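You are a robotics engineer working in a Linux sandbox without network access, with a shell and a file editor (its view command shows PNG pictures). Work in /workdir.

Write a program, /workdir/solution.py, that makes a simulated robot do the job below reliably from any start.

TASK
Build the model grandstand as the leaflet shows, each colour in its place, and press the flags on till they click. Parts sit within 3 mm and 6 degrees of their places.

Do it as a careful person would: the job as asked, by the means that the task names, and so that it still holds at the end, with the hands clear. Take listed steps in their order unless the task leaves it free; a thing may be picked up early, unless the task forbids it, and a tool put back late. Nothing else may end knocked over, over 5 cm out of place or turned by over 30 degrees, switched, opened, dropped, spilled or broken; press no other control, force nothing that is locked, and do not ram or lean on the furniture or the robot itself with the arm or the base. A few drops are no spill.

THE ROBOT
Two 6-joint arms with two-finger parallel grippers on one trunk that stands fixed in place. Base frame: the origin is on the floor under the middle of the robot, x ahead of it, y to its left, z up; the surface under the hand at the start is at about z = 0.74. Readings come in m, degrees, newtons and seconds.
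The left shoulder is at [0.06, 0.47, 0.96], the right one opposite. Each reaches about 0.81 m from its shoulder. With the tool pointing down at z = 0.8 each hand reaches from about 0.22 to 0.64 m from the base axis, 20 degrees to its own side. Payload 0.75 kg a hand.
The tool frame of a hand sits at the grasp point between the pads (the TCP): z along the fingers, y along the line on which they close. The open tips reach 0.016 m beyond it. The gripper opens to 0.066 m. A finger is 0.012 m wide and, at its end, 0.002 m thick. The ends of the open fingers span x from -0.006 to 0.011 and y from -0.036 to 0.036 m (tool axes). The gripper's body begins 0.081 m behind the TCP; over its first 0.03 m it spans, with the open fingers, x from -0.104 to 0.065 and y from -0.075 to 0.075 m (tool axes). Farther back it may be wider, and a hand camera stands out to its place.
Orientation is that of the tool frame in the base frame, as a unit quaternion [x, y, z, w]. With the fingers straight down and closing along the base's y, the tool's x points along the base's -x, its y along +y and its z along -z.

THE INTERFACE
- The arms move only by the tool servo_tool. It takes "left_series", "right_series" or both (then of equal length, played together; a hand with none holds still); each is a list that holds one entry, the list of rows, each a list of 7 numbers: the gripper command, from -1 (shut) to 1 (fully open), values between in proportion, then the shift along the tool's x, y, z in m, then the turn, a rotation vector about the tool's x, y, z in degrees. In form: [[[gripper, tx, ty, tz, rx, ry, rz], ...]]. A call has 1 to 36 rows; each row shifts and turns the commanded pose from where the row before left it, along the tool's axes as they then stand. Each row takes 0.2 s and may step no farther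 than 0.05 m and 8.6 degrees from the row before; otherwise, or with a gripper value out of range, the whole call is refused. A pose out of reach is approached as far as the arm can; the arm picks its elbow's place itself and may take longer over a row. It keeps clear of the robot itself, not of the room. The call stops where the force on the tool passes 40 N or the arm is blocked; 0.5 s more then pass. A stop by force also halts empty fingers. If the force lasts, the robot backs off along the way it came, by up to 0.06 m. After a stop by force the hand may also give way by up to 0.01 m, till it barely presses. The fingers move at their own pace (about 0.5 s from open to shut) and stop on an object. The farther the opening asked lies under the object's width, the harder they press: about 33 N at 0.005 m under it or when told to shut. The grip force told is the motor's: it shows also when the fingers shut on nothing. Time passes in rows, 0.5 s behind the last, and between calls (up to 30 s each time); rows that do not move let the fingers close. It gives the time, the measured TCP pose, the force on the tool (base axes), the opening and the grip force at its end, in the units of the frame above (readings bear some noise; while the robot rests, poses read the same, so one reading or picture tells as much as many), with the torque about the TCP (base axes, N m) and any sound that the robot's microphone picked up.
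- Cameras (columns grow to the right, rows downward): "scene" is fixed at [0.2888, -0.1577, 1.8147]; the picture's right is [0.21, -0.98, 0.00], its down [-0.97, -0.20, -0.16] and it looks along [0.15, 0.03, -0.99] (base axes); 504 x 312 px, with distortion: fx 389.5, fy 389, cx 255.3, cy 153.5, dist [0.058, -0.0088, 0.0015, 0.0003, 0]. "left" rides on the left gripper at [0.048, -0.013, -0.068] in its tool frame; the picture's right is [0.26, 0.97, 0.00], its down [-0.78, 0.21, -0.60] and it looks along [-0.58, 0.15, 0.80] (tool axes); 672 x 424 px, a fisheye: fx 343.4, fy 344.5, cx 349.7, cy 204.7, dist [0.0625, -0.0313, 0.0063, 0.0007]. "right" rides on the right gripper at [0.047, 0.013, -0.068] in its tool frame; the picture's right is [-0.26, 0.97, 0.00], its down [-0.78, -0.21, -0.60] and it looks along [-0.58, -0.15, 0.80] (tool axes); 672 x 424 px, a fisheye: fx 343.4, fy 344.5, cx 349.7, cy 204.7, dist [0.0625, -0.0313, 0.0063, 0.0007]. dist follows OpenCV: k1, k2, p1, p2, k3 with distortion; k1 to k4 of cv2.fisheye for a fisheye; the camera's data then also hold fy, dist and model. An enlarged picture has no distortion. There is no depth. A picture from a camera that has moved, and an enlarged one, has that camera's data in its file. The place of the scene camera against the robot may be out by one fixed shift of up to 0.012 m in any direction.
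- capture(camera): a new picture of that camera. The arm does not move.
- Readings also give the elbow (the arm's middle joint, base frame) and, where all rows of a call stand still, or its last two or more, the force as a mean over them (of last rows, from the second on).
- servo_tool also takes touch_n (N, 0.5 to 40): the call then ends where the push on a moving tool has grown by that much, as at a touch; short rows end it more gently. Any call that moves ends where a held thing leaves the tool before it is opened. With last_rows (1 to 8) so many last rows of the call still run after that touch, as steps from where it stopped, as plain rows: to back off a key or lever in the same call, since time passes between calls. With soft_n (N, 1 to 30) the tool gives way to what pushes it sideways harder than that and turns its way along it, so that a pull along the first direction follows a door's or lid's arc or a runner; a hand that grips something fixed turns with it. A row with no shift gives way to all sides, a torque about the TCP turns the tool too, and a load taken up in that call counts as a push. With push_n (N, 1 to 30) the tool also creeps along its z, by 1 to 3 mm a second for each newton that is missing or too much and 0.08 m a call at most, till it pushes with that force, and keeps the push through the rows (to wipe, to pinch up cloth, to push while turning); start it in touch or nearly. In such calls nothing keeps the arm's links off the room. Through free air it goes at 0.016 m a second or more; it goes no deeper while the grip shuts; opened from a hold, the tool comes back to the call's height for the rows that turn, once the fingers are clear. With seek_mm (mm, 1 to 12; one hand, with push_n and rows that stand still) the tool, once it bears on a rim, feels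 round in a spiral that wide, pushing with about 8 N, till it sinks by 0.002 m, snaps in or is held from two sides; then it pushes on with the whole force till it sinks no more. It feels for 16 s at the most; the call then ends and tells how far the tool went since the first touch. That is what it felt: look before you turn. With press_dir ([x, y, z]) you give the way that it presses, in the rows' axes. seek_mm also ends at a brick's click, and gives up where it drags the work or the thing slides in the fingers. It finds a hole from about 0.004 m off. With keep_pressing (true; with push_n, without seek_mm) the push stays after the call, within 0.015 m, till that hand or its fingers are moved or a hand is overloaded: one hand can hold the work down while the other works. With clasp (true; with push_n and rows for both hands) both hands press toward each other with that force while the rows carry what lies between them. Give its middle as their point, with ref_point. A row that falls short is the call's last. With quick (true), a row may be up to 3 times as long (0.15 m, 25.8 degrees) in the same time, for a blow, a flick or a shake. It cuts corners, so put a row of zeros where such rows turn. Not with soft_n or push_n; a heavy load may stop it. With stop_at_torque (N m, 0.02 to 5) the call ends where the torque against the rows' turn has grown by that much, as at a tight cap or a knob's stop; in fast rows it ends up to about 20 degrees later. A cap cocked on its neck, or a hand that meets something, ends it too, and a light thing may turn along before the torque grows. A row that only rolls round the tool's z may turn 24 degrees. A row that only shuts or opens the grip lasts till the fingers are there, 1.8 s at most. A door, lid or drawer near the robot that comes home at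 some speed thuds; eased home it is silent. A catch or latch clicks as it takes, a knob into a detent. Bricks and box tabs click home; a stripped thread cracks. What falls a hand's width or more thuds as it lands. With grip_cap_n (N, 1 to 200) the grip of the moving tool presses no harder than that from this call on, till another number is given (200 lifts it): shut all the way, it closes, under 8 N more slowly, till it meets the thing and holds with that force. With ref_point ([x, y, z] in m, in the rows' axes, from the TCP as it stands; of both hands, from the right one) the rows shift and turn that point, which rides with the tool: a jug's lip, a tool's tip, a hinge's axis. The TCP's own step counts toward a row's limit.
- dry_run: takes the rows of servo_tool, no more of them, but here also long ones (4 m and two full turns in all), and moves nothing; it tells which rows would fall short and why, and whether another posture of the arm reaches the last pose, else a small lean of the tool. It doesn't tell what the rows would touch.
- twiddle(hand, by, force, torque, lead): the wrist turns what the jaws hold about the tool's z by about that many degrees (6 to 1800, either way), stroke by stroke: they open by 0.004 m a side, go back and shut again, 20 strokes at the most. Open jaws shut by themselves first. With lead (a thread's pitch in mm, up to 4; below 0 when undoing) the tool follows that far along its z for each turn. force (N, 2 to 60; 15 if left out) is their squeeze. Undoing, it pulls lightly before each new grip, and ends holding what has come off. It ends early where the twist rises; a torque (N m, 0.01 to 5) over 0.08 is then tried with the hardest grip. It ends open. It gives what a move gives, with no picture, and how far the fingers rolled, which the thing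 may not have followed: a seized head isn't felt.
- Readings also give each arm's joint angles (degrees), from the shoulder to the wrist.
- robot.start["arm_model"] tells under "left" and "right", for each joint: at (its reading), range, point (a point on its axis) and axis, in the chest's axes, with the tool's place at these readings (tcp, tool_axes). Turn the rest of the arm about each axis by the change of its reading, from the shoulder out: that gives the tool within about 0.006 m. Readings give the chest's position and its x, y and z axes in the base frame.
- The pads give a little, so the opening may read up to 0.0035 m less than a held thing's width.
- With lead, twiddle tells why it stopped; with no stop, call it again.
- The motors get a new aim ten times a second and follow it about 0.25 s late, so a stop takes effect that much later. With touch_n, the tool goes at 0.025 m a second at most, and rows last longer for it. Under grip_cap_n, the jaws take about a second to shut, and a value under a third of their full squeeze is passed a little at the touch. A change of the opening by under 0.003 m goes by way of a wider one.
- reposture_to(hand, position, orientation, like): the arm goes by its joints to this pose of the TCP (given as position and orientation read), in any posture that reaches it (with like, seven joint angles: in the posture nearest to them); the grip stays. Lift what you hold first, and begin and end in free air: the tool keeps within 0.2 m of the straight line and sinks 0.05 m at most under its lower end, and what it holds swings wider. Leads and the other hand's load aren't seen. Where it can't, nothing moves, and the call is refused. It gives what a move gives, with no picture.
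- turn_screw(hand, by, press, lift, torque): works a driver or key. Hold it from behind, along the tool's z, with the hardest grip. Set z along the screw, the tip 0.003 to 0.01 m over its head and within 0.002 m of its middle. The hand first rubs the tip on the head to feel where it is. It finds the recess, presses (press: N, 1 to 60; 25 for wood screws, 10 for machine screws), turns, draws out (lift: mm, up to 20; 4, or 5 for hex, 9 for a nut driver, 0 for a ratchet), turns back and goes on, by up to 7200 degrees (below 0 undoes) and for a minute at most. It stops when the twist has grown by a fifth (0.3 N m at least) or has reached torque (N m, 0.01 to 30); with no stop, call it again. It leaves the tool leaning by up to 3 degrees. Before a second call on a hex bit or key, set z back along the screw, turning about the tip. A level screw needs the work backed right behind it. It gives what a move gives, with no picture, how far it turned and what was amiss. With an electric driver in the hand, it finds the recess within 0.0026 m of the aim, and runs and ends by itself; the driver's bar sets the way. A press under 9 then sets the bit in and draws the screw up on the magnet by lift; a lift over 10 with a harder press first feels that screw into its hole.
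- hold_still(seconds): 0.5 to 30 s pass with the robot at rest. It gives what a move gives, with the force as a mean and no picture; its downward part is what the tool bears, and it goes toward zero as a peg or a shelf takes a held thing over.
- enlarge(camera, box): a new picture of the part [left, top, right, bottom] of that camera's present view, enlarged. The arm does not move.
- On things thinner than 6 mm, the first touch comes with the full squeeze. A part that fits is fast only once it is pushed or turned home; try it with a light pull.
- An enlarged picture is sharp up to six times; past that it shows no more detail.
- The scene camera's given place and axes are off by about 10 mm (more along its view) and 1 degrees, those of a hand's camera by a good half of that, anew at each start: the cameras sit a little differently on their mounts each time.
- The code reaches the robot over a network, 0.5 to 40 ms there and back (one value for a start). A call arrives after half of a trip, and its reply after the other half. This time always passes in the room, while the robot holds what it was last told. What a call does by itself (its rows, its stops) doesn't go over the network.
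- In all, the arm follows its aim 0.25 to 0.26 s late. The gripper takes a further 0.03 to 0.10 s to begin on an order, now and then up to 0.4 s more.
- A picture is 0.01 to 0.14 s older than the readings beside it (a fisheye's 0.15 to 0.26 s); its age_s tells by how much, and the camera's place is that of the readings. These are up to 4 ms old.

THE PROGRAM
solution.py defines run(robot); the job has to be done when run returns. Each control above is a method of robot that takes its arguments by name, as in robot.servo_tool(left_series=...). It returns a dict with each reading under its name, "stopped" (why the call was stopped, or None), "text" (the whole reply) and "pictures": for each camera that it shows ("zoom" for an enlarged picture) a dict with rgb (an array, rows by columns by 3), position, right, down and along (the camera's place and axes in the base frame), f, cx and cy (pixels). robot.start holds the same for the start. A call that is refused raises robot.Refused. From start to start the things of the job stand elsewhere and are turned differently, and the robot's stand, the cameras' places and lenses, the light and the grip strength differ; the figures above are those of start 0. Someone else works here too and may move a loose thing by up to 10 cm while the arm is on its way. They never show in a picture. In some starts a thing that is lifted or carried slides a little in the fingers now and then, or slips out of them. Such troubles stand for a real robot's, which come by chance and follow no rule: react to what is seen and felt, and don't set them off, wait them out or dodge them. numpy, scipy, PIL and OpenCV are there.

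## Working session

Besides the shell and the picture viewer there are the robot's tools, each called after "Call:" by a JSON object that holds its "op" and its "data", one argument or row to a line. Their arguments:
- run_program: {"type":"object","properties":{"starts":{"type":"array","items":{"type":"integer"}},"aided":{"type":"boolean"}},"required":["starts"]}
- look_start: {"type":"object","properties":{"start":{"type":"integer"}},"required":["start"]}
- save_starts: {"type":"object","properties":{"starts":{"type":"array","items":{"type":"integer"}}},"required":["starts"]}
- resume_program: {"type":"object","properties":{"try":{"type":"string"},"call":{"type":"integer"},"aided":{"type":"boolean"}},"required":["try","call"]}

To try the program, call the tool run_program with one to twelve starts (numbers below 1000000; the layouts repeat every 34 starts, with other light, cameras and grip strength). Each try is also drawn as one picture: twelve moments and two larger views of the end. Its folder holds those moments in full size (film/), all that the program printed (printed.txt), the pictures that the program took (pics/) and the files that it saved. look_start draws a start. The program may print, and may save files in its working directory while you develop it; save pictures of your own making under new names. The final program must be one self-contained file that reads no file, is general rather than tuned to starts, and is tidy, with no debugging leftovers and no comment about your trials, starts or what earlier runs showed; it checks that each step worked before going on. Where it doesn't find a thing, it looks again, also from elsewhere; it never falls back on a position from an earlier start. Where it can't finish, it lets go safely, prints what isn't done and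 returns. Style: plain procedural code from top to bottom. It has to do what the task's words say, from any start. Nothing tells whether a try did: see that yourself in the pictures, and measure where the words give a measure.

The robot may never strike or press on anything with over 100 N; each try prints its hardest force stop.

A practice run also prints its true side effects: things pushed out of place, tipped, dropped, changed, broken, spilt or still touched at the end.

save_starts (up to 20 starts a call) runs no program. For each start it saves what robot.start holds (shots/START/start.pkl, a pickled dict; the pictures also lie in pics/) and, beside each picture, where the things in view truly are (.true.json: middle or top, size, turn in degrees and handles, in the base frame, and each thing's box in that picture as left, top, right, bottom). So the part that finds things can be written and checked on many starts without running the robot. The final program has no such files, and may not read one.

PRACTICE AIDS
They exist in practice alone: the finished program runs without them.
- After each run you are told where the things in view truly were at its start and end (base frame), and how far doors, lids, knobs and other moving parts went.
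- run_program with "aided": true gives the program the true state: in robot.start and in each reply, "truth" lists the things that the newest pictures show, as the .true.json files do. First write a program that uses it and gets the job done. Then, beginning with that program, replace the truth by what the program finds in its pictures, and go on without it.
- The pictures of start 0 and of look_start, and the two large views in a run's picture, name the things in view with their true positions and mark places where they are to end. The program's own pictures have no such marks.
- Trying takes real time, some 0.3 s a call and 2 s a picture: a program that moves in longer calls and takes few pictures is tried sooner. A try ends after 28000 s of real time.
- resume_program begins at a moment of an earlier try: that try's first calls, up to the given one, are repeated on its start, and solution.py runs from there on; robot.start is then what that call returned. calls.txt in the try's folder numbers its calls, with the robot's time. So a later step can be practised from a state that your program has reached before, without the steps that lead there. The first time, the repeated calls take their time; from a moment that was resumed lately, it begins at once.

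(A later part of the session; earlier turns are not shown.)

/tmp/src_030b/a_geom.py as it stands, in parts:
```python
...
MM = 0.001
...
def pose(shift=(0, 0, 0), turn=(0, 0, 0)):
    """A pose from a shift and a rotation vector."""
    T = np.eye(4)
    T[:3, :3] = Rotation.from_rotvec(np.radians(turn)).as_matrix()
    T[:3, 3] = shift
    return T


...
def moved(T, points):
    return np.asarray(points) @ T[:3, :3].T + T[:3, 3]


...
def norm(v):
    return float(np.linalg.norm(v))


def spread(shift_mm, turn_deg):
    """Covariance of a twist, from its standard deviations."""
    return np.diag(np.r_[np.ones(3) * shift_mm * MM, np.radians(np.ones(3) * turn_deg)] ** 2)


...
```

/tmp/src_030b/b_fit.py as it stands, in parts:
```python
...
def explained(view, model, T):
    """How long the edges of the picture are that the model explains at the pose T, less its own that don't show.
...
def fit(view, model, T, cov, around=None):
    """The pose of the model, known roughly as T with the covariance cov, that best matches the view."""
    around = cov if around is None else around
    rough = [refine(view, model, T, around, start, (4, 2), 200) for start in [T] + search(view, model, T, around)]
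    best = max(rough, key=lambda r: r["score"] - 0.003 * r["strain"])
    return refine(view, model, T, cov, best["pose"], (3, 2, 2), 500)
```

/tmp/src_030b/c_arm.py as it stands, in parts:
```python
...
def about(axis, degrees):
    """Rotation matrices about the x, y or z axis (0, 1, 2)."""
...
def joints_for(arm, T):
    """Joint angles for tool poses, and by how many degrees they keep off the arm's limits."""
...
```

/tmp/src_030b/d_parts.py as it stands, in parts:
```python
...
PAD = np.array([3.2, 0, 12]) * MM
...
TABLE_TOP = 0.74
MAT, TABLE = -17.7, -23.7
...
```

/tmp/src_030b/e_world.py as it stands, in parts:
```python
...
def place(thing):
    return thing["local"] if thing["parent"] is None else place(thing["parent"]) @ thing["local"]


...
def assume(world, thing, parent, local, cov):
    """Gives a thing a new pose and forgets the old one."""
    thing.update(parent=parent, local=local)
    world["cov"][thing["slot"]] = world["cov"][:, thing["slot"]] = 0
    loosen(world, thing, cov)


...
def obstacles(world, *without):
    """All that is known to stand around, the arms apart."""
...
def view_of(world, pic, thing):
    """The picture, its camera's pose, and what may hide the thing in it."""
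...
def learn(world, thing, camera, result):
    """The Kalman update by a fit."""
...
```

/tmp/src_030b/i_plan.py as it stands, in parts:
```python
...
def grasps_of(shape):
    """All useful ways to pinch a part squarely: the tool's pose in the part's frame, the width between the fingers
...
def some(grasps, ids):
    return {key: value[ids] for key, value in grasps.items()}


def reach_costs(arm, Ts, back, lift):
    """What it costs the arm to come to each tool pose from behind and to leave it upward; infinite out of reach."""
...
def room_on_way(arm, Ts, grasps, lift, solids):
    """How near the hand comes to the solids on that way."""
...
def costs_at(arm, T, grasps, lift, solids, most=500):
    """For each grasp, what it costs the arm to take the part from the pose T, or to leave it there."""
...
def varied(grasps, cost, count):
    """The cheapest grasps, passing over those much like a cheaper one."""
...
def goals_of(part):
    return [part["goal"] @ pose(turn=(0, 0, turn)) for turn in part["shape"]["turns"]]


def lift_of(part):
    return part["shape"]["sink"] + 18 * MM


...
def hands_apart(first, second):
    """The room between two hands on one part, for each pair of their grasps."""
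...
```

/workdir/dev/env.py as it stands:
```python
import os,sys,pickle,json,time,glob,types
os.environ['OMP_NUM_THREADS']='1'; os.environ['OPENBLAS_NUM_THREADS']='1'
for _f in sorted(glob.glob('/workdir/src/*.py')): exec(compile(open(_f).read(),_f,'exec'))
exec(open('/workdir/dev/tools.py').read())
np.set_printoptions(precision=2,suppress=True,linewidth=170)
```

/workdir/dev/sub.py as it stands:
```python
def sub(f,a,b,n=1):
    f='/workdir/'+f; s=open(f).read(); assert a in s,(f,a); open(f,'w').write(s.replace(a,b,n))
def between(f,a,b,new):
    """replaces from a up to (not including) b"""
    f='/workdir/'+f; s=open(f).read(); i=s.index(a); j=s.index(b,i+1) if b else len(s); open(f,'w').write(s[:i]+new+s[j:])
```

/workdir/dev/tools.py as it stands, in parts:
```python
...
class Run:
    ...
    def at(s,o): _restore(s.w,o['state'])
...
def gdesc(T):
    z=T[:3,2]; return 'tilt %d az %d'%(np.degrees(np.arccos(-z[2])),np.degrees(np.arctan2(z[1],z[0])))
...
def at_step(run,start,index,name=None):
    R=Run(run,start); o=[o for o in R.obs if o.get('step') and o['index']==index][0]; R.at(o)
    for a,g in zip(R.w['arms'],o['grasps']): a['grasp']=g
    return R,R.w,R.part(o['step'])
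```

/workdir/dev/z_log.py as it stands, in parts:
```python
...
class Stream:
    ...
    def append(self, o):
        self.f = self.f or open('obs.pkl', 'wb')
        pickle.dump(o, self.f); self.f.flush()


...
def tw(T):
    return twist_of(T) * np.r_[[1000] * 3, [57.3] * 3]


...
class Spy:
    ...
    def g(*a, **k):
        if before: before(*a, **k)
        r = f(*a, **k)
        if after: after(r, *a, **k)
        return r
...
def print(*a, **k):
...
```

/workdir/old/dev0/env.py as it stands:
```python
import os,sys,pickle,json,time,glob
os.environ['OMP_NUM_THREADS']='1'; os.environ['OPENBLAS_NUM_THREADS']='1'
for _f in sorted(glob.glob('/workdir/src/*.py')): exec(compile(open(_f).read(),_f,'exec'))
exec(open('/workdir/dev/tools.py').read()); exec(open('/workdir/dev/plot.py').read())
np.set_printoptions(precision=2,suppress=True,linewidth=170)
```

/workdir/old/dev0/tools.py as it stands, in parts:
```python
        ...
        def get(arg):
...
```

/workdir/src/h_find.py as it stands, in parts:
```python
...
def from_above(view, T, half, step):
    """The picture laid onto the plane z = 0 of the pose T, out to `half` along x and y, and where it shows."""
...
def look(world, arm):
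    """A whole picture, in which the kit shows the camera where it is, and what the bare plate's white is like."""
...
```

View /tmp/m.png

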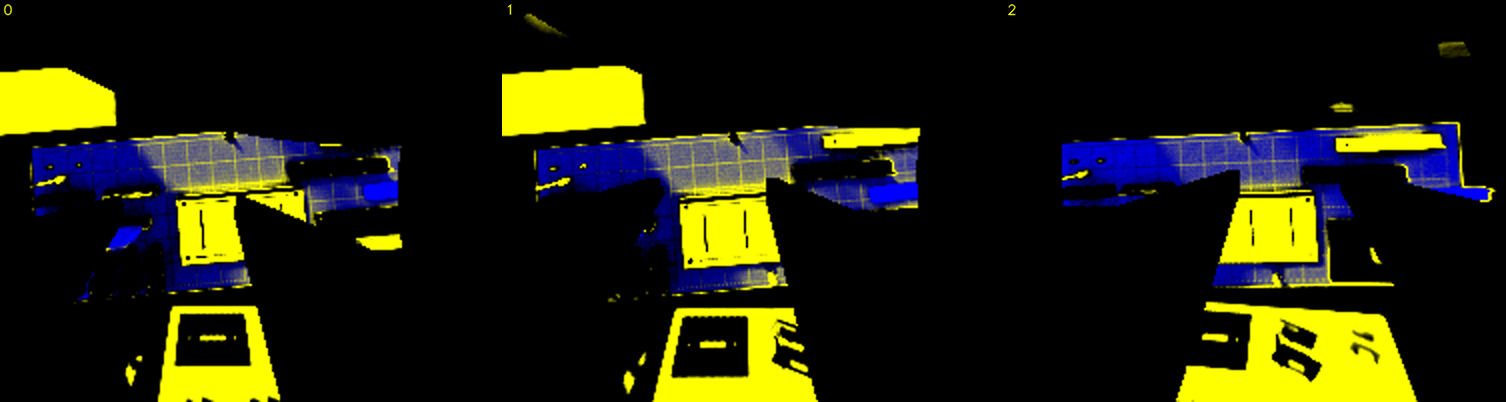

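```bash
cd /workdir && cat > /tmp/e.py <<'E'
exec(open('/workdir/dev/sub.py').read())
f='src/h_find.py'
between(f,'def find_kit(','def look(','''def plate_guesses(view):
    """The poses at which a patch like the base plate is most clearly lighter and less blue than what is around it."""
    step, found = 4 * MM, []
    tint, shows, points = from_above(view, pose((0.5, 0, TABLE_TOP - TABLE * MM)), (0.4, 0.5), step)
    green = tint[..., 2] - tint[..., :2].max(-1).clip(0)
    maps = np.dstack([green, tint[..., 0] - tint[..., 1], shows]).astype(np.float32) * shows[..., None]
    grid = np.stack(np.mgrid[-42:43, -42:43], -1) * step
    for yaw in range(-45, 46, 5):
        beyond = (np.abs(grid @ about(2, yaw)[:2, :2]) - (0.066, 0.126)).max(-1)
        inside, around = (cv2.filter2D(maps, -1, mask / mask.sum(), borderType=cv2.BORDER_CONSTANT)
                          for mask in (beyond < 0, (beyond > 0) & (beyond < 0.02)))
        contrast = inside[..., :2] / (inside[..., 2:] + 1e-4) - around[..., :2] / (around[..., 2:] + 1e-4)
        scores = contrast.clip(0, (1, 0.45)).prod(-1) * (inside[..., 2] * around[..., 2]).clip(0, 0.25)
        for _ in range(3):
            middle = points.reshape(-1, 3)[scores.argmax()]
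            found.append((scores.max(), pose(middle, (0, 0, yaw))))
            scores[np.linalg.norm(points - middle, axis=-1) < 0.025] = 0
    return [T for _, T in sorted(found, key=lambda each: -each[0])[:12]]


def find_kit(world, arm):
    """Looks for the light base plate on the blue mat. Gives whether it was found."""
    kit, shape, pic = world["kit"], world["plate"]["shape"], take_picture(world, arm)
    if not observe_fingers(world, arm, pic):
        return False
    view, doubt = view_of(world, pic, kit), spread((8, 8, 15), (2.5, 2.5, 3))
    best = max(plate_guesses(view), key=lambda T: explained(view, shape, fit(view, shape, T, doubt)["pose"]))
    assume(world, kit, None, best, spread((100, 100, 2), (0.05, 0.05, 10)))
    result = match(world, world["plate"], pic, doubt)
    kit["known"] = result["score"] > 0.65 and result["count"] > 150
    if kit["known"]:
        learn(world, world["plate"], arm["camera"], result)
    return kit["known"]


''')
E
python /tmp/e.py; cat > dev/t_kit.py <<'E'
exec(open('/workdir/dev/env.py').read())
observe_fingers=lambda *a: True
LAST={}
_m=match
def match(*a,**k):
    r=_m(*a,**k); LAST['s']=r['score']; return r
for run in map(int,sys.argv[1:]):
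  for d in sorted(glob.glob('/workdir/runs/%03d_start*'%run)):
    s=int(d.split('start')[1])
    if not os.path.exists(d+'/obs.pkl'): continue
    R=Run(run,s); final=place(R.w['kit'])[:2,3]*1000; out=[]
    for o in [o for o in R.obs if o.get('thing')=='base plate']:
        pic=R.pic(o['index']); R.at(o)
        if R.w['kit']['known']: break
        take_picture=lambda *a: pic
        t=time.time(); ok=find_kit(R.w,R.w['arms'][o['arm']])
        out.append('%s %.2f %s'%('ok' if ok else 'NO',LAST['s'],np.round(np.r_[place(R.w['kit'])[:2,3]*1000-final*(s!=31),tw(place(R.w['kit']))[5]]).astype(int).tolist()))
    print(run,s,' | '.join(out),'%.1fs'%(time.time()-t),flush=True)
E
(python dev/t_kit.py 29 30 > /tmp/k.txt 2>&1 &); python dev/t_kit.py 31 32; sleep 25; cat /tmp/k.txt
```

```text
31 107 ok 0.86 [-3, 3, -1] 1.5s
31 113 ok 0.91 [-8, 8, 3] 1.4s
32 20 ok 0.86 [0, 1, -1] 1.5s
32 21 ok 0.86 [-12, 8, 0] 1.5s
32 22 ok 0.87 [6, -6, -3] 1.5s
32 23 ok 0.86 [-2, 0, 0] 1.5s
32 24 ok 0.89 [2, 5, 0] | ok 0.85 [7, -14, -4] | ok 0.88 [7, 3, -2] 1.5s
32 25 ok 0.90 [-3, 3, 2] 1.5s
32 26 ok 0.86 [-2, -1, 2] 1.5s
32 27 ok 0.89 [-1, -3, -1] 1.6s
32 28 ok 0.80 [5, -2, -3] 1.5s
32 29 ok 0.86 [6, -9, -1] 1.5s
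32 30 ok 0.87 [-3, 6, 2] 1.6s
32 31 ok 0.87 [508, -13, 6] | ok 0.85 [497, -16, 6] | ok 0.89 [516, -12, 5] | ok 0.82 [526, -17, 3] | ok 0.75 [528, -22, 3] | ok 0.85 [521, -25, 1] | ok 0.86 [501, -16, 5] | ok 0.89 [514, -8, 6] | ok 0.81 [520, -23, 1] | ok 0.73 [524, -22, 2] | ok 0.86 [521, -23, 2] 1.5s
29 36 ok 0.84 [-1, 1, 1] 1.4s
29 37 ok 0.88 [-3, 5, 4] 1.4s
29 39 ok 0.86 [-2, 4, -1] 1.4s
29 41 ok 0.88 [-6, 9, 1] 1.5s
29 43 ok 0.90 [-3, 0, 0] 1.5s
29 44 ok 0.90 [7, -8, -2] 1.5s
29 46 ok 0.89 [-1, 5, -1] 1.5s
29 47 ok 0.89 [1, 1, 2] 1.5s
29 48 ok 0.85 [1, -1, -1] 1.6s
29 50 ok 0.86 [-2, -1, 2] 1.4s
30 51 ok 0.88 [6, -8, 0] 1.5s
30 52 ok 0.87 [6, -6, 0] 1.4s
30 53 ok 0.85 [7, -7, 1] 1.5s
30 68 ok 0.79 [-10, 12, 3] 1.6s
30 69 ok 0.92 [1, -4, -4] 1.3s
30 72 ok 0.89 [8, -9, -3] 1.6s
30 73 ok 0.85 [-3, 6, 0] 1.6s
30 74 ok 0.89 [0, 7, 4] 1.6s
30 75 ok 0.92 [-5, 10, 1] 1.6s
30 79 ok 0.89 [-9, 8, 4] 1.5s
```

```bash
cd /workdir && cat src/c_arm.py; grep "STEP\|PLAN\|TROUBLE" runs/032_start24/log.txt | sed 's/  */ /g' | cut -c1-130 | head -50
```

```text
# ---------------------------------------------------------------- the arms

def about(axis, degrees):
    """Rotation matrices about the x, y or z axis (0, 1, 2)."""
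    angle = np.radians(degrees)
    R = np.zeros(np.shape(angle) + (3, 3))
    i, j = (axis + 1) % 3, (axis + 2) % 3
    R[..., axis, axis] = 1
    R[..., i, i] = R[..., j, j] = np.cos(angle)
    R[..., j, i], R[..., i, j] = np.sin(angle), -np.sin(angle)
    return R


def poses(rotations, shifts):
    T = np.zeros(np.broadcast_shapes(rotations.shape[:-2], np.shape(shifts)[:-1]) + (4, 4))
    T[..., :3, :3], T[..., :3, 3], T[..., 3, 3] = rotations, shifts, 1
    return T


def tool_reading(reply, name):
    return poses(Rotation.from_quat(reply[name + "_orientation"]).as_matrix(), reply[name + "_position"])


def camera_reading(pic):
    return poses(Rotation.from_matrix(np.c_[pic["right"], pic["down"], pic["along"]]).as_matrix(), pic["position"])


def arm_build(start, name):
    """The lengths and limits of an arm."""
    model = start["arm_model"][name]
    points = np.array(model["point"] + [model["tcp"]])
    upper = points[3] - points[1]
    outward = np.cross(model["axis"][1], UP)
    return dict(name=name, side=model["axis"][0][2], shoulder=points[1] + start["chest position"],
                upper=norm(upper), bend=np.degrees(np.arctan2(upper @ outward, upper[2])) - model["at"][1],
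                fore=norm(points[5] - points[3]), stem=norm(points[7] - points[5]),
                limits=np.delete(model["range"], 2, axis=0))


def forward(arm, q):
    """Tool poses, elbows, wrists and the axes of the four loaded joints, for joint angles."""
    q = np.asarray(q, float) * (arm["side"], 1, 1, arm["side"], 1, arm["side"])
    waist = about(2, q[..., 0])
    fore = waist @ about(1, q[..., 1] + q[..., 2])
    rolled = fore @ about(2, q[..., 3])
    tool = rolled @ about(1, q[..., 4]) @ about(2, q[..., 5])
    elbow = arm["shoulder"] + arm["upper"] * (waist @ about(1, q[..., 1] + arm["bend"]))[..., 2]
    wrist = elbow + arm["fore"] * fore[..., 2]
    axes = waist[..., 1], waist[..., 1], arm["side"] * fore[..., 2], rolled[..., 1]
    return poses(tool, wrist + arm["stem"] * tool[..., 2]), elbow, wrist, axes


def joints_for(arm, T):
    """Joint angles for tool poses, and by how many degrees they keep off the arm's limits."""
    reach = T[..., :3, 3] - arm["stem"] * T[..., :3, 2] - arm["shoulder"]
    out, far = np.hypot(reach[..., 0], reach[..., 1]), np.linalg.norm(reach, axis=-1)
    a, b = arm["upper"], arm["fore"]
    waist = np.degrees(np.arctan2(reach[..., 1], reach[..., 0]))
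    line = np.degrees(np.arctan2(out, reach[..., 2]))
    upper = line - np.degrees(np.arccos(np.clip((a * a + far * far - b * b) / (2 * a * far), -1, 1)))
    fore = line + np.degrees(np.arccos(np.clip((b * b + far * far - a * a) / (2 * b * far), -1, 1)))
    R = np.swapaxes(about(2, waist) @ about(1, fore), -1, -2) @ T[..., :3, :3]
    roll = np.degrees(np.arctan2(R[..., 1, 2], R[..., 0, 2]))
    pitch = np.degrees(np.arccos(np.clip(R[..., 2, 2], -1, 1)))
    spin = np.degrees(np.arctan2(R[..., 2, 1], -R[..., 2, 0]))
    side, lift = arm["side"], upper - arm["bend"]
    q = np.stack([side * waist, lift, fore - lift, side * roll, pitch, side * spin], -1)
    room = np.minimum(q - arm["limits"][:, 0], arm["limits"][:, 1] - q).min(-1) - 4
    return q, np.minimum.reduce([room, fore - upper - 14, pitch - 12, 110 - np.abs(roll), (out - 0.15) * 200])


def joint_errors(arm, q, errors):
    """By how much the joints truly stand off their readings: an offset, and a sag under the arm's weight."""
    T, elbow, wrist, axes = forward(arm, q)
    levers = (wrist - arm["shoulder"]) / 0.4, (wrist - elbow) / 0.3, T[..., :3, 2], T[..., :3, 2]
    sag = np.zeros(np.shape(q))
    sag[..., 1:5] = errors[9:] * np.stack([np.cross(lever, axis)[..., 2] for lever, axis in zip(levers, axes)], -1)
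    return errors[3:9] + sag


def true_tool(arm, errors):
    """Where the tool truly is, if the arm has these errors: a shift of its root (3), offsets (6) and sags (4)."""
    return pose(errors[:3]) @ forward(arm, arm["joints"] + joint_errors(arm, arm["joints"], errors))[0]


def readings_for(arm, T):
    """The joint readings at which the tool truly has the poses T."""
    q = joints_for(arm, pose(-arm["errors"][:3]) @ T @ inv(arm["hand"]["local"]))[0]
    return q - joint_errors(arm, q - joint_errors(arm, q, arm["errors"]), arm["errors"])


def within_reach(arm, T, pivot):
    """The tool pose, tilted about a point by as little as keeps the arm off its full stretch."""
    wrist = moved(T, (0, 0, -arm["stem"]))
    axis = unit(np.cross(wrist - pivot, arm["shoulder"] - wrist))
    Ts = np.array([pose(pivot, angle * axis) @ pose(-pivot) @ T for angle in np.arange(0, 15, 0.2)])
    q = readings_for(arm, Ts)
    return Ts[np.argmax(np.minimum(arm["limits"][1, 1] - 2 - q[:, 1], q[:, 2] - arm["bend"] - 13).clip(None, 0))]


def droop(arm, q):
    """How far the commands must lie off the joints to bear the arm's weight."""
    out = np.zeros(np.shape(q))
    out[..., 1] = -1.2 * np.sin(np.radians(q[..., 1] + arm["bend"]))
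    out[..., 2] = -0.5 * np.sin(np.radians(q[..., 1] + q[..., 2]))
    return out
 46 82.1 STEP left frame
 46 82.1 PLAN left frame right inf pad [34.5 0. 17. ] w 6.0 tilt 29 az 0 build 
 46 82.1 PLAN left frame right inf pad [-34.5 0. 17. ] w 6.0 tilt 0 az 169 build 
 46 82.1 PLAN left frame right inf pad [-13. 0. 25.] w 6.0 tilt 0 az 169 build 
 46 82.1 PLAN left frame right inf pad [-34.5 0. 17. ] w 6.0 tilt 44 az 0 build 
 46 82.1 TROUBLE no hand can bring the left frame to its place
 46 82.1 STEP left frame
 55 119.6 PLAN left frame right inf pad [34.5 0. 17. ] w 6.0 tilt 30 az 0 build 
 55 119.6 PLAN left frame right inf pad [-34.5 0. 17. ] w 6.0 tilt 0 az 169 build 
 55 119.6 PLAN left frame right inf pad [-13. 0. 25.] w 6.0 tilt 0 az 169 build 
 55 119.6 PLAN left frame right 16.1 pad [-34.5 0. 23.5] w 6.0 tilt 45 az 0 hand [320. 0. 896. 0. 0. 90.] 
 55 119.6 PLAN left frame right 16.1 pad [-34.5 0. 23.5] w 6.0 tilt 45 az 0 hand [320. 0. 896. 0. 0. 90.] 
 55 119.6 PLAN left frame right inf pad [-34.5 0. 17. ] w 6.0 tilt 45 az 0 build 
 55 119.6 PLAN left frame right 16.1 pad [-34.5 0. 23.5] w 6.0 tilt 45 az 0 hand [320. 0. 896. 0. 0. 90.] 
 55 119.6 PLAN left frame right inf pad [34.5 0. 17. ] w 6.0 tilt 30 az 0 build 
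 55 119.6 PLAN left frame right 16.1 pad [-34.5 0. 23.5] w 6.0 tilt 45 az 0 hand [320. 0. 896. 0. 0. 90.] 
 55 119.6 PLAN wall NONE
 55 119.6 PLAN green board NONE
 55 119.6 TROUBLE no hand can bring the left frame to its place
 55 119.6 STEP middle frame
 55 119.6 PLAN middle frame right 6.2 pad [ 0. 0. 40.5] w 6.0 tilt 14 az 0 park [ 562. -111. 752. 0. 0. -1.] 
 68 164.4 PLAN middle frame right 5.0 pad [ 0.82 -0.06 38.98] w 6.0 tilt 15 az 0 park [ 562. -111. 752. 0. 0. -1.] 
 90 194.1 STEP middle frame
 90 194.1 PLAN middle frame right 2.6 pad [-8.5 0. 37. ] w 6.0 tilt 29 az 0 build 
 99 211.1 PLAN middle frame right 1.7 pad [-8.54 -0.04 38.39] w 6.0 tilt 29 az 0 build 
 122 240.7 STEP right frame
 122 240.7 PLAN right frame right 3.7 pad [17.5 0. 57.5] w 6.0 tilt 29 az 0 build 
 133 260.7 PLAN right frame right 0.4 pad [16.61 -0.05 57.96] w 6.0 tilt 29 az 0 build 
 152 283.8 STEP wall
 152 283.8 PLAN wall right inf pad [ 0. -64.67 95.5 ] w 4.0 tilt 45 az -90 build 
 152 283.8 PLAN wall right inf pad [ 0. -64.67 95.5 ] w 4.0 tilt 45 az -90 build 
 152 283.8 TROUBLE no hand can bring the wall to its place
 152 283.8 STEP wall
 161 306.7 PLAN wall right inf pad [ 0. -64.67 95.5 ] w 4.0 tilt 45 az -90 build 
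 161 306.7 PLAN wall right inf pad [ 0. -64.67 95.5 ] w 4.0 tilt 45 az -90 build 
 161 306.7 TROUBLE no hand can bring the wall to its place
 161 306.7 STEP yellow board
 161 306.7 PLAN yellow board right 3.9 pad [ 0. -15.33 27.5 ] w 4.0 tilt 29 az 89 build 
 172 329.2 PLAN yellow board right 1.8 pad [ 0. -16.27 27.99] w 4.0 tilt 29 az 88 build 
 192 356.5 STEP green board
 192 356.5 PLAN green board right 1.1 pad [ 0. 0. 27.5] w 4.0 tilt 14 az 89 build 
 205 382.4 PLAN green board right 0.8 pad [ 0.05 -0.09 27.28] w 4.0 tilt 15 az 88 build 
 225 411.6 STEP back left post
 225 411.6 PLAN back left post right 6.1 pad [ 0. 0. 104.] w 10.0 tilt 29 az 89 hand [320. 0. 870. 0. 0. -30.] 
 239 439.0 PLAN back left post right 5.2 pad [ 0.11 -0.22 104.32] w 10.0 tilt 30 az 89 hand [320. 0. 870. 0. 0. -30.] 
 253 467.6 STEP back left post
 253 467.6 PLAN back left post left 0.7 pad [ 0.02 -0.11 57.11] w 10.0 tilt 45 az -119 build 
 275 500.6 STEP front left post
 275 500.6 PLAN front left post right 4.7 pad [ 0. 0. 98.33] w 10.0 tilt 14 az 0 park [ 509. -143. 752. -0. 0. -1.] 
 286 526.8 PLAN front left post right 3.9 pad [-0.62 -0.06 96.96] w 10.0 tilt 14 az 0 park [ 509. -143. 752. -0. 0. -1.] 
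```

```bash
cd /workdir && cat > /tmp/a.py <<'E'
exec(open('/workdir/dev/env.py').read())
R,w,part=at_step(32,24,46)
print(place(w['kit'])[:3,3], tw(w['leaflet']['local']), {k:w['arms'][1][k] for k in ('upper','fore','stem','bend','shoulder')}, w['arms'][1]['limits'].T)
for name in ('left frame','middle frame','right frame','wall'):
    part=R.part(name); g=grasps_of(part['shape']); solids=obstacles(w,part); lift=lift_of(part)
    print(name,len(g['G']))
    for arm in w['arms']:
        for what,T in [('take',place(part))]+[('put',place(part['support'])@x) for x in goals_of(part)]:
            rc=reach_costs(arm,T@g['G'],g['back'],lift); c=costs_at(arm,T,g,lift,solids,1500)+g['cost']
            print('  ',arm['name'],what,'reach',np.isfinite(rc).sum(),'free',np.isfinite(c).sum(),[('%.1f'%c[k],np.round(moved(g['G'][k],PAD)*1000).astype(int).tolist(),gdesc(T@g['G'][k])) for k in varied(g,c,3)])
E
python /tmp/a.py
```

```text
[ 0.56 -0.03  0.76] [184.54  32.01 -20.99  -5.05 -61.82  -8.43] {'upper': 0.3058769360380086, 'fore': 0.2999862330174503, 'stem': 0.1998192433175544, 'bend': np.float64(11.227122419011657), 'shoulder': array([ 0.06, -0.47,  0.96])} [[-175. -104.    2. -175. -105. -175.]
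 [ 175.   70.  178.  175.  126.  175.]]
left frame 6852
   left take reach 0 free 0 []
   left put reach 531 free 458 [('0.8', [0, 0, 37], 'tilt 44 az 0'), ('0.8', [-5, 0, 37], 'tilt 44 az 0'), ('0.9', [0, 0, 37], 'tilt 59 az 0')]
   right take reach 605 free 66 [('2.0', [0, 0, 40], 'tilt 14 az 0'), ('2.0', [-5, 0, 40], 'tilt 14 az 0'), ('2.5', [26, 0, 40], 'tilt 29 az 0')]
   right put reach 0 free 0 []
middle frame 6852
   left take reach 0 free 0 []
   left put reach 0 free 0 []
   right take reach 707 free 164 [('1.3', [0, 0, 40], 'tilt 14 az 0'), ('1.4', [13, 0, 24], 'tilt 14 az 0'), ('1.6', [-5, 0, 40], 'tilt 14 az 0')]
   right put reach 325 free 231 [('1.5', [0, 0, 40], 'tilt 44 az 0'), ('2.3', [-8, 0, 37], 'tilt 29 az 0'), ('2.5', [21, 0, 38], 'tilt 44 az 0')]
right frame 6852
   left take reach 0 free 0 []
   left put reach 0 free 0 []
   right take reach 785 free 30 [('3.0', [18, 0, 57], 'tilt 14 az 0'), ('3.3', [18, 0, 57], 'tilt 29 az 0'), ('4.3', [18, 0, 57], 'tilt 14 az 0')]
   right put reach 805 free 494 [('0.5', [0, 0, 37], 'tilt 29 az 0'), ('0.8', [-5, 0, 37], 'tilt 14 az 0'), ('0.9', [-5, 0, 37], 'tilt 14 az 0')]
wall 800
   left take reach 0 free 0 []
   left put reach 0 free 0 []
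   right take reach 536 free 455 [('0.1', [0, 0, 86], 'tilt 0 az 169'), ('0.1', [0, 0, 86], 'tilt 0 az 169'), ('0.1', [0, 0, 86], 'tilt 15 az 89')]
   right put reach 7 free 4 [('4.8', [0, -65, 96], 'tilt 60 az 89'), ('5.6', [0, -65, 96], 'tilt 45 az 89')]
```

View /workdir/runs/032_start24/film.png

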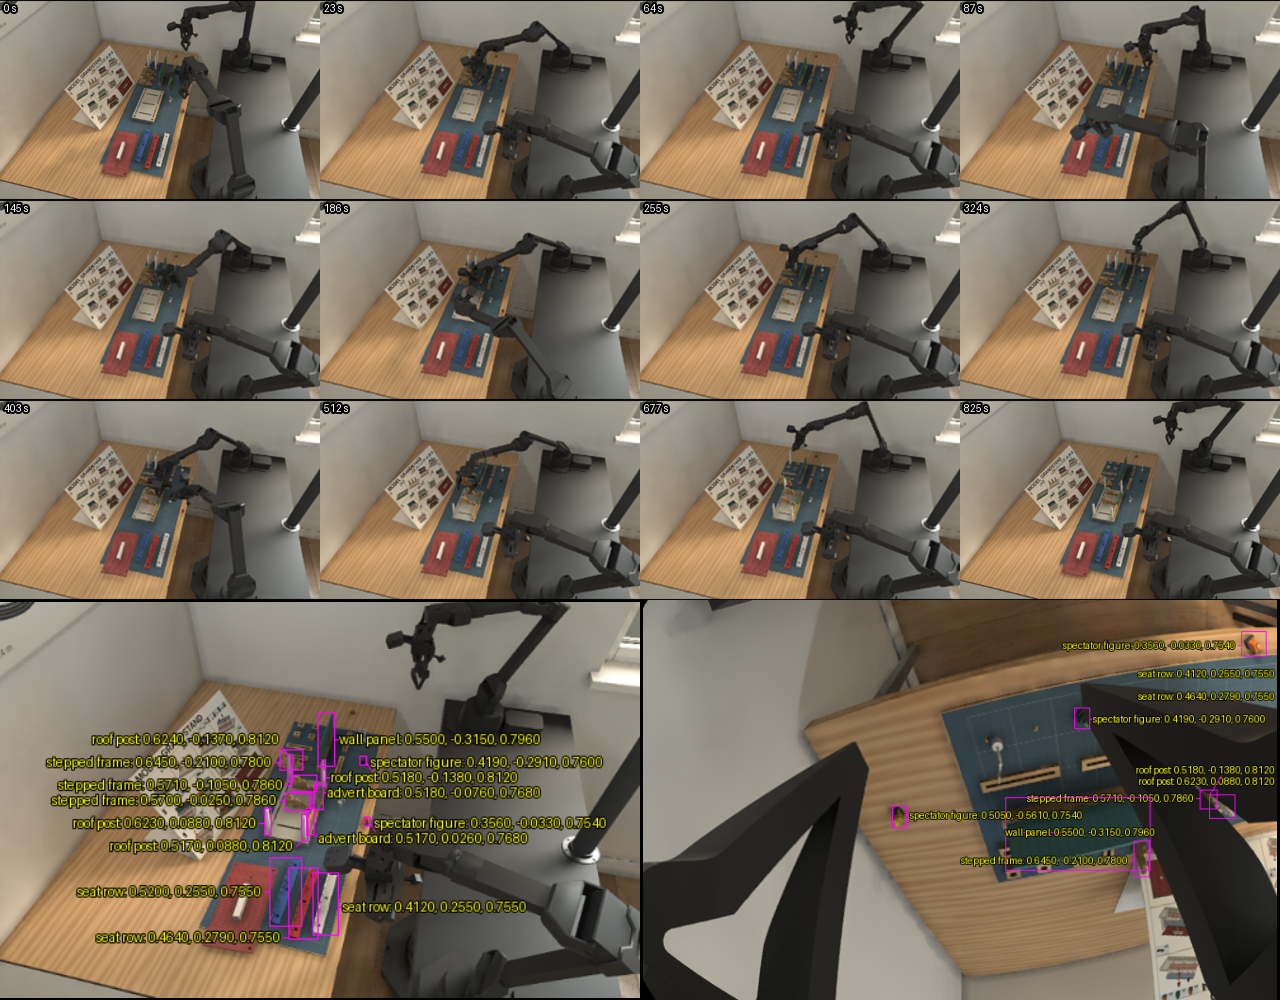

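```bash
cd /workdir && cat dev/t_chain.py; for s in 28 30; do grep "PLAN" runs/032_start$s/log.txt | sed 's/  */ /g' | cut -c1-120 | awk '{k=$4$5; if(c[k]++%2==0) print}' | head -16; done; cat > /tmp/a.py <<'E'
exec(open('/workdir/dev/env.py').read())
R,w,part=at_step(32,24,46)
L,Rr=w['arms']
g=grasps_of(part['shape']); solids=obstacles(w,part); lift=lift_of(part)
c1=costs_at(Rr,place(part),g,lift,solids,1500)+g['cost']; c2=costs_at(L,place(part['support'])@part['goal'],g,lift,solids,1500)+g['cost']
a=some(dict(g,cost=c1),np.isfinite(c1)); b=some(dict(g,cost=c2),np.isfinite(c2))
t=time.time(); room=hands_apart(a,b); print(room.shape,time.time()-t,room.max(),(room>2*MM).sum())
tot=np.where(room>2*MM,a['cost'][:,None]+b['cost']+3*np.exp(-room/.006),np.inf)
for k in np.argsort(tot.ravel())[:4]:
    i,j=np.unravel_index(k,tot.shape); print('%.1f %.1f'%(tot[i,j],room[i,j]*1000),[(np.round(moved(x,PAD)*1000).astype(int).tolist(),gdesc(x),np.round(x[:3,0],1)) for x in (a['G'][i],b['G'][j])],a['cost'][i],b['cost'][j],(a['cost']<a['cost'][i]).sum(),(b['cost']<b['cost'][j]).sum())
part=R.part('wall'); g=grasps_of(part['shape']); solids=obstacles(w,part); lift=lift_of(part)
c2=costs_at(Rr,place(part['support'])@part['goal'],g,lift,solids,1500)
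ids=np.flatnonzero(np.isfinite(c2)); h=some(g,ids)
print(reach_costs(Rr,place(part)@h['G'],h['back'],lift),room_on_way(Rr,place(part)@h['G'],h,lift,solids)*1000, joints_for(Rr,place(part)@h['G']))
E
python /tmp/a.py
```

```text
exec(open('/workdir/dev/env.py').read())
import copy
def step_index(run,start,name):
    R=Run(run,start); return [o['index'] for o in R.obs if o.get('step')==name][0]
def chain(w,p,verbose=False):
    out=[]; 
    for n in range(6):
        t=time.time(); step=plan(w,p,7); q=p
        if np.isinf(step['cost']) and p['parent'] is w['kit']:
            try: q,step=in_the_way(w,p); out.append('[aside %s]'%q['name'])
            except RuntimeError as e: out.append('STUCK'); return False,out
        if np.isinf(step['cost']): out.append('INF'); return False,out
        out.append(pdesc(w,q,step)+' (%.0fs)'%(time.time()-t))
        for a in w['arms']: a['held']=None
        if step['kind']=='build': return True,out
        if step['kind']=='hand':
            a=step['taker']; a['joints']=joints_for(a,step['spot']@step['regrasp']['G'])[0]; locate(a)
            a['held']=q; a['grasp']=step['regrasp']; q.update(parent=a['hand'],local=inv(step['regrasp']['G']))
        else: q.update(parent=w['kit'],local=inv(place(w['kit']))@step['spot'])
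    return False,out
def cases(run,start,name,seed,count,only=None):
    rng=np.random.default_rng(seed); idx=step_index(run,start,name)
    for k in range(count):
        R,w,p=at_step(run,start,idx); sh=p['shape']
        rests=[r for r in sh['rests'] if r[2,2]<0.9]
        if 'flag' in name: rests=rests[:2]
        while True:
            j=rng.integers(len(rests)); xy=np.array([rng.uniform(-205,200),rng.uniform(-530,90)])*MM
            if xy[0]>0.1 and xy[1]>-0.22: continue
            T=pose((*xy,ground(w,np.r_[xy,0])),(0,0,rng.uniform(0,360)))@rests[j]
            if clearance([(swept((place(w['kit'])@T)[None],sh['skin']),0.0)],standing(w,obstacles(w,p)))[0]>0.012: break
        if only is not None and k not in only: continue
        p.update(parent=w['kit'],local=T,known=True)
        ok,out=chain(w,p)
        print(start,name,k,'rest',j,'up',rests[j][2,:3].round(1),(xy/MM).round(),'OK' if ok else 'FAIL',len(out),flush=True)
        if not ok or len(out)>2 or only is not None or os.environ.get('V'): print('      '+'\n      '.join(out),flush=True)
if __name__=='__main__':
    for a in sys.argv[1:]:
        run,start,name,seed,count,*only=a.split(':'); cases(int(run),int(start),name,int(seed),int(count),[int(o) for o in only] or None)
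 63 116.3 PLAN left frame right 7.4 pad [-5. 0. 40.5] w 6.0 tilt 14 az 0 park [516. -28. 752. 0. 0. -0.] 
 97 166.9 PLAN left frame left 2.4 pad [-8.5 0. 37. ] w 6.0 tilt 44 az 0 build 
 129 213.9 PLAN middle frame right 3.2 pad [-8.5 0. 40.5] w 6.0 tilt 14 az 0 build 
 162 260.0 PLAN right frame right 3.1 pad [17.5 0. 57.5] w 6.0 tilt 14 az 0 build 
 195 313.4 PLAN red row left 3.8 pad [ 0. 14.4 8.5] w 24.0 tilt 30 az -88 build 
 229 365.1 PLAN white row left 6.3 pad [ 0. 28.8 10. ] w 24.0 tilt 30 az 80 build 
 260 418.0 PLAN blue row left 7.2 pad [ 0. 14.4 10. ] w 24.0 tilt 45 az 88 build 
 292 484.4 PLAN yellow figure right 20.2 pad [ 0.5 -3. 16.6] w 10.0 tilt 1 az 127 rest [ 363. -255. 754. -88. -23. 23.] 
 313 533.2 PLAN yellow figure right 6.6 pad [ 0.5 -3. 18.1] w 10.0 tilt 44 az -60 rest [ 352. -192. 746. -0. 0. -150.] 
 331 570.2 PLAN yellow figure right 1.9 pad [ 0.5 0. 16.6] w 15.0 tilt 15 az -150 build 
 363 617.7 PLAN green figure left 2.9 pad [ 0.5 0. 16.6] w 15.0 tilt 29 az -24 build 
 399 676.1 PLAN orange figure right 6.2 pad [ 0.5 3. 18.1] w 10.0 tilt 30 az -58 build 
 432 733.4 PLAN wall right 2.4 pad [ 0. -16.17 95.5 ] w 4.0 tilt 45 az 89 build 
 471 790.4 PLAN yellow board right 5.3 pad [ 0. -38. 29.] w 4.0 tilt 15 az 89 build 
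 502 839.2 PLAN green board right 3.1 pad [ 0. -15.33 29. ] w 4.0 tilt 0 az 142 build 
 539 897.0 PLAN back left post right 4.9 pad [ 0. 0. 98.33] w 10.0 tilt 44 az -90 park [462. 89. 752. 0. -0. 179.] 
 47 82.1 PLAN left frame right 4.2 pad [13. 0. 29.5] w 6.0 tilt 14 az 0 park [ 523. -155. 752. -0. 0. 0.] 
 79 131.0 PLAN left frame right 1.6 pad [-5. 0. 37.] w 6.0 tilt 45 az 0 build 
 108 172.1 PLAN middle frame right 1.6 pad [ 0. 0. 40.5] w 6.0 tilt 15 az 0 build 
 138 214.8 PLAN right frame right 2.9 pad [17.5 0. 57.5] w 6.0 tilt 15 az 0 build 
 166 255.7 PLAN red row left 8.2 pad [ 0. 43.2 10. ] w 24.0 tilt 29 az -91 build 
 199 305.4 PLAN white row left 8.0 pad [0. 0. 8.5] w 24.0 tilt 1 az 21 rest [363. 32. 746. -0. -0. 0.] 
 221 350.7 PLAN white row right 4.2 pad [ 0. -14.4 10. ] w 24.0 tilt 14 az 89 build 
 252 395.3 PLAN blue row left 8.8 pad [0. 0. 8.5] w 24.0 tilt 4 az -1 rest [363. 86. 746. -0. -0. 0.] 
 272 433.0 PLAN blue row right 5.0 pad [ 0. -14.4 10. ] w 24.0 tilt 29 az 90 build 
 305 480.2 PLAN yellow figure right 1.7 pad [ 0.5 0. 16.6] w 15.0 tilt 15 az 101 build 
 339 533.0 PLAN green figure right 2.6 pad [-1.5 0. 16.6] w 15.0 tilt 30 az 94 build 
 370 578.7 PLAN orange figure right 2.3 pad [ 0.5 0. 16.6] w 15.0 tilt 15 az 59 build 
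 405 636.9 PLAN wall right 1.9 pad [ 0. -16.17 95.5 ] w 4.0 tilt 29 az 89 build 
 442 699.1 PLAN yellow board right 4.0 pad [ 0. -30.67 29. ] w 4.0 tilt 0 az -39 build 
 472 748.4 PLAN green board right 2.7 pad [ 0. -15.33 29. ] w 4.0 tilt 0 az -43 build 
 502 792.6 PLAN back left post right 4.9 pad [ 0. 0. 98.33] w 10.0 tilt 45 az -89 park [470. 39. 752. -0. 0. 180.] 
(66, 458) 9.89984917640686 -0.0050253360521192655 0
inf -6.9 [([34, 0, 17], 'tilt 29 az 0', array([-0.9,  0. , -0.5])), ([-34, 0, 17], 'tilt 15 az 0', array([-1. ,  0. , -0.3]))] 10.064289901689136 9.58069209308479 65 457
inf -19.6 [([34, 0, 17], 'tilt 29 az 0', array([-0.9,  0. , -0.5])), ([-34, 0, 17], 'tilt 15 az 0', array([1. , 0. , 0.3]))] 10.064289901689136 9.006742580136375 65 456
inf -31.4 [([34, 0, 17], 'tilt 29 az 0', array([-0.9,  0. , -0.5])), ([-34, 0, 19], 'tilt 60 az 0', array([-0.5,  0. , -0.9]))] 10.064289901689136 7.175937741232615 65 441
inf -10.8 [([34, 0, 17], 'tilt 29 az 0', array([-0.9,  0. , -0.5])), ([-34, 0, 19], 'tilt 45 az 0', array([-0.7,  0. , -0.7]))] 10.064289901689136 7.056576155781809 65 439
[0.21 0.36 0.36 0.36] [ -3.12 -12.32 -12.78 -13.6 ] (array([[  -8.  ,   38.39,   85.91,   47.9 ,   71.  ,   60.11],
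       [ -11.5 ,   43.59,   84.71,   59.99,   79.39, -128.3 ],
       [ -11.5 ,   44.01,   84.68,   60.05,   79.19, -128.65],
       [ -11.5 ,   44.79,   84.62,   60.17,   78.83, -129.28]]), array([27.61, 22.41, 21.99, 21.21]))
```

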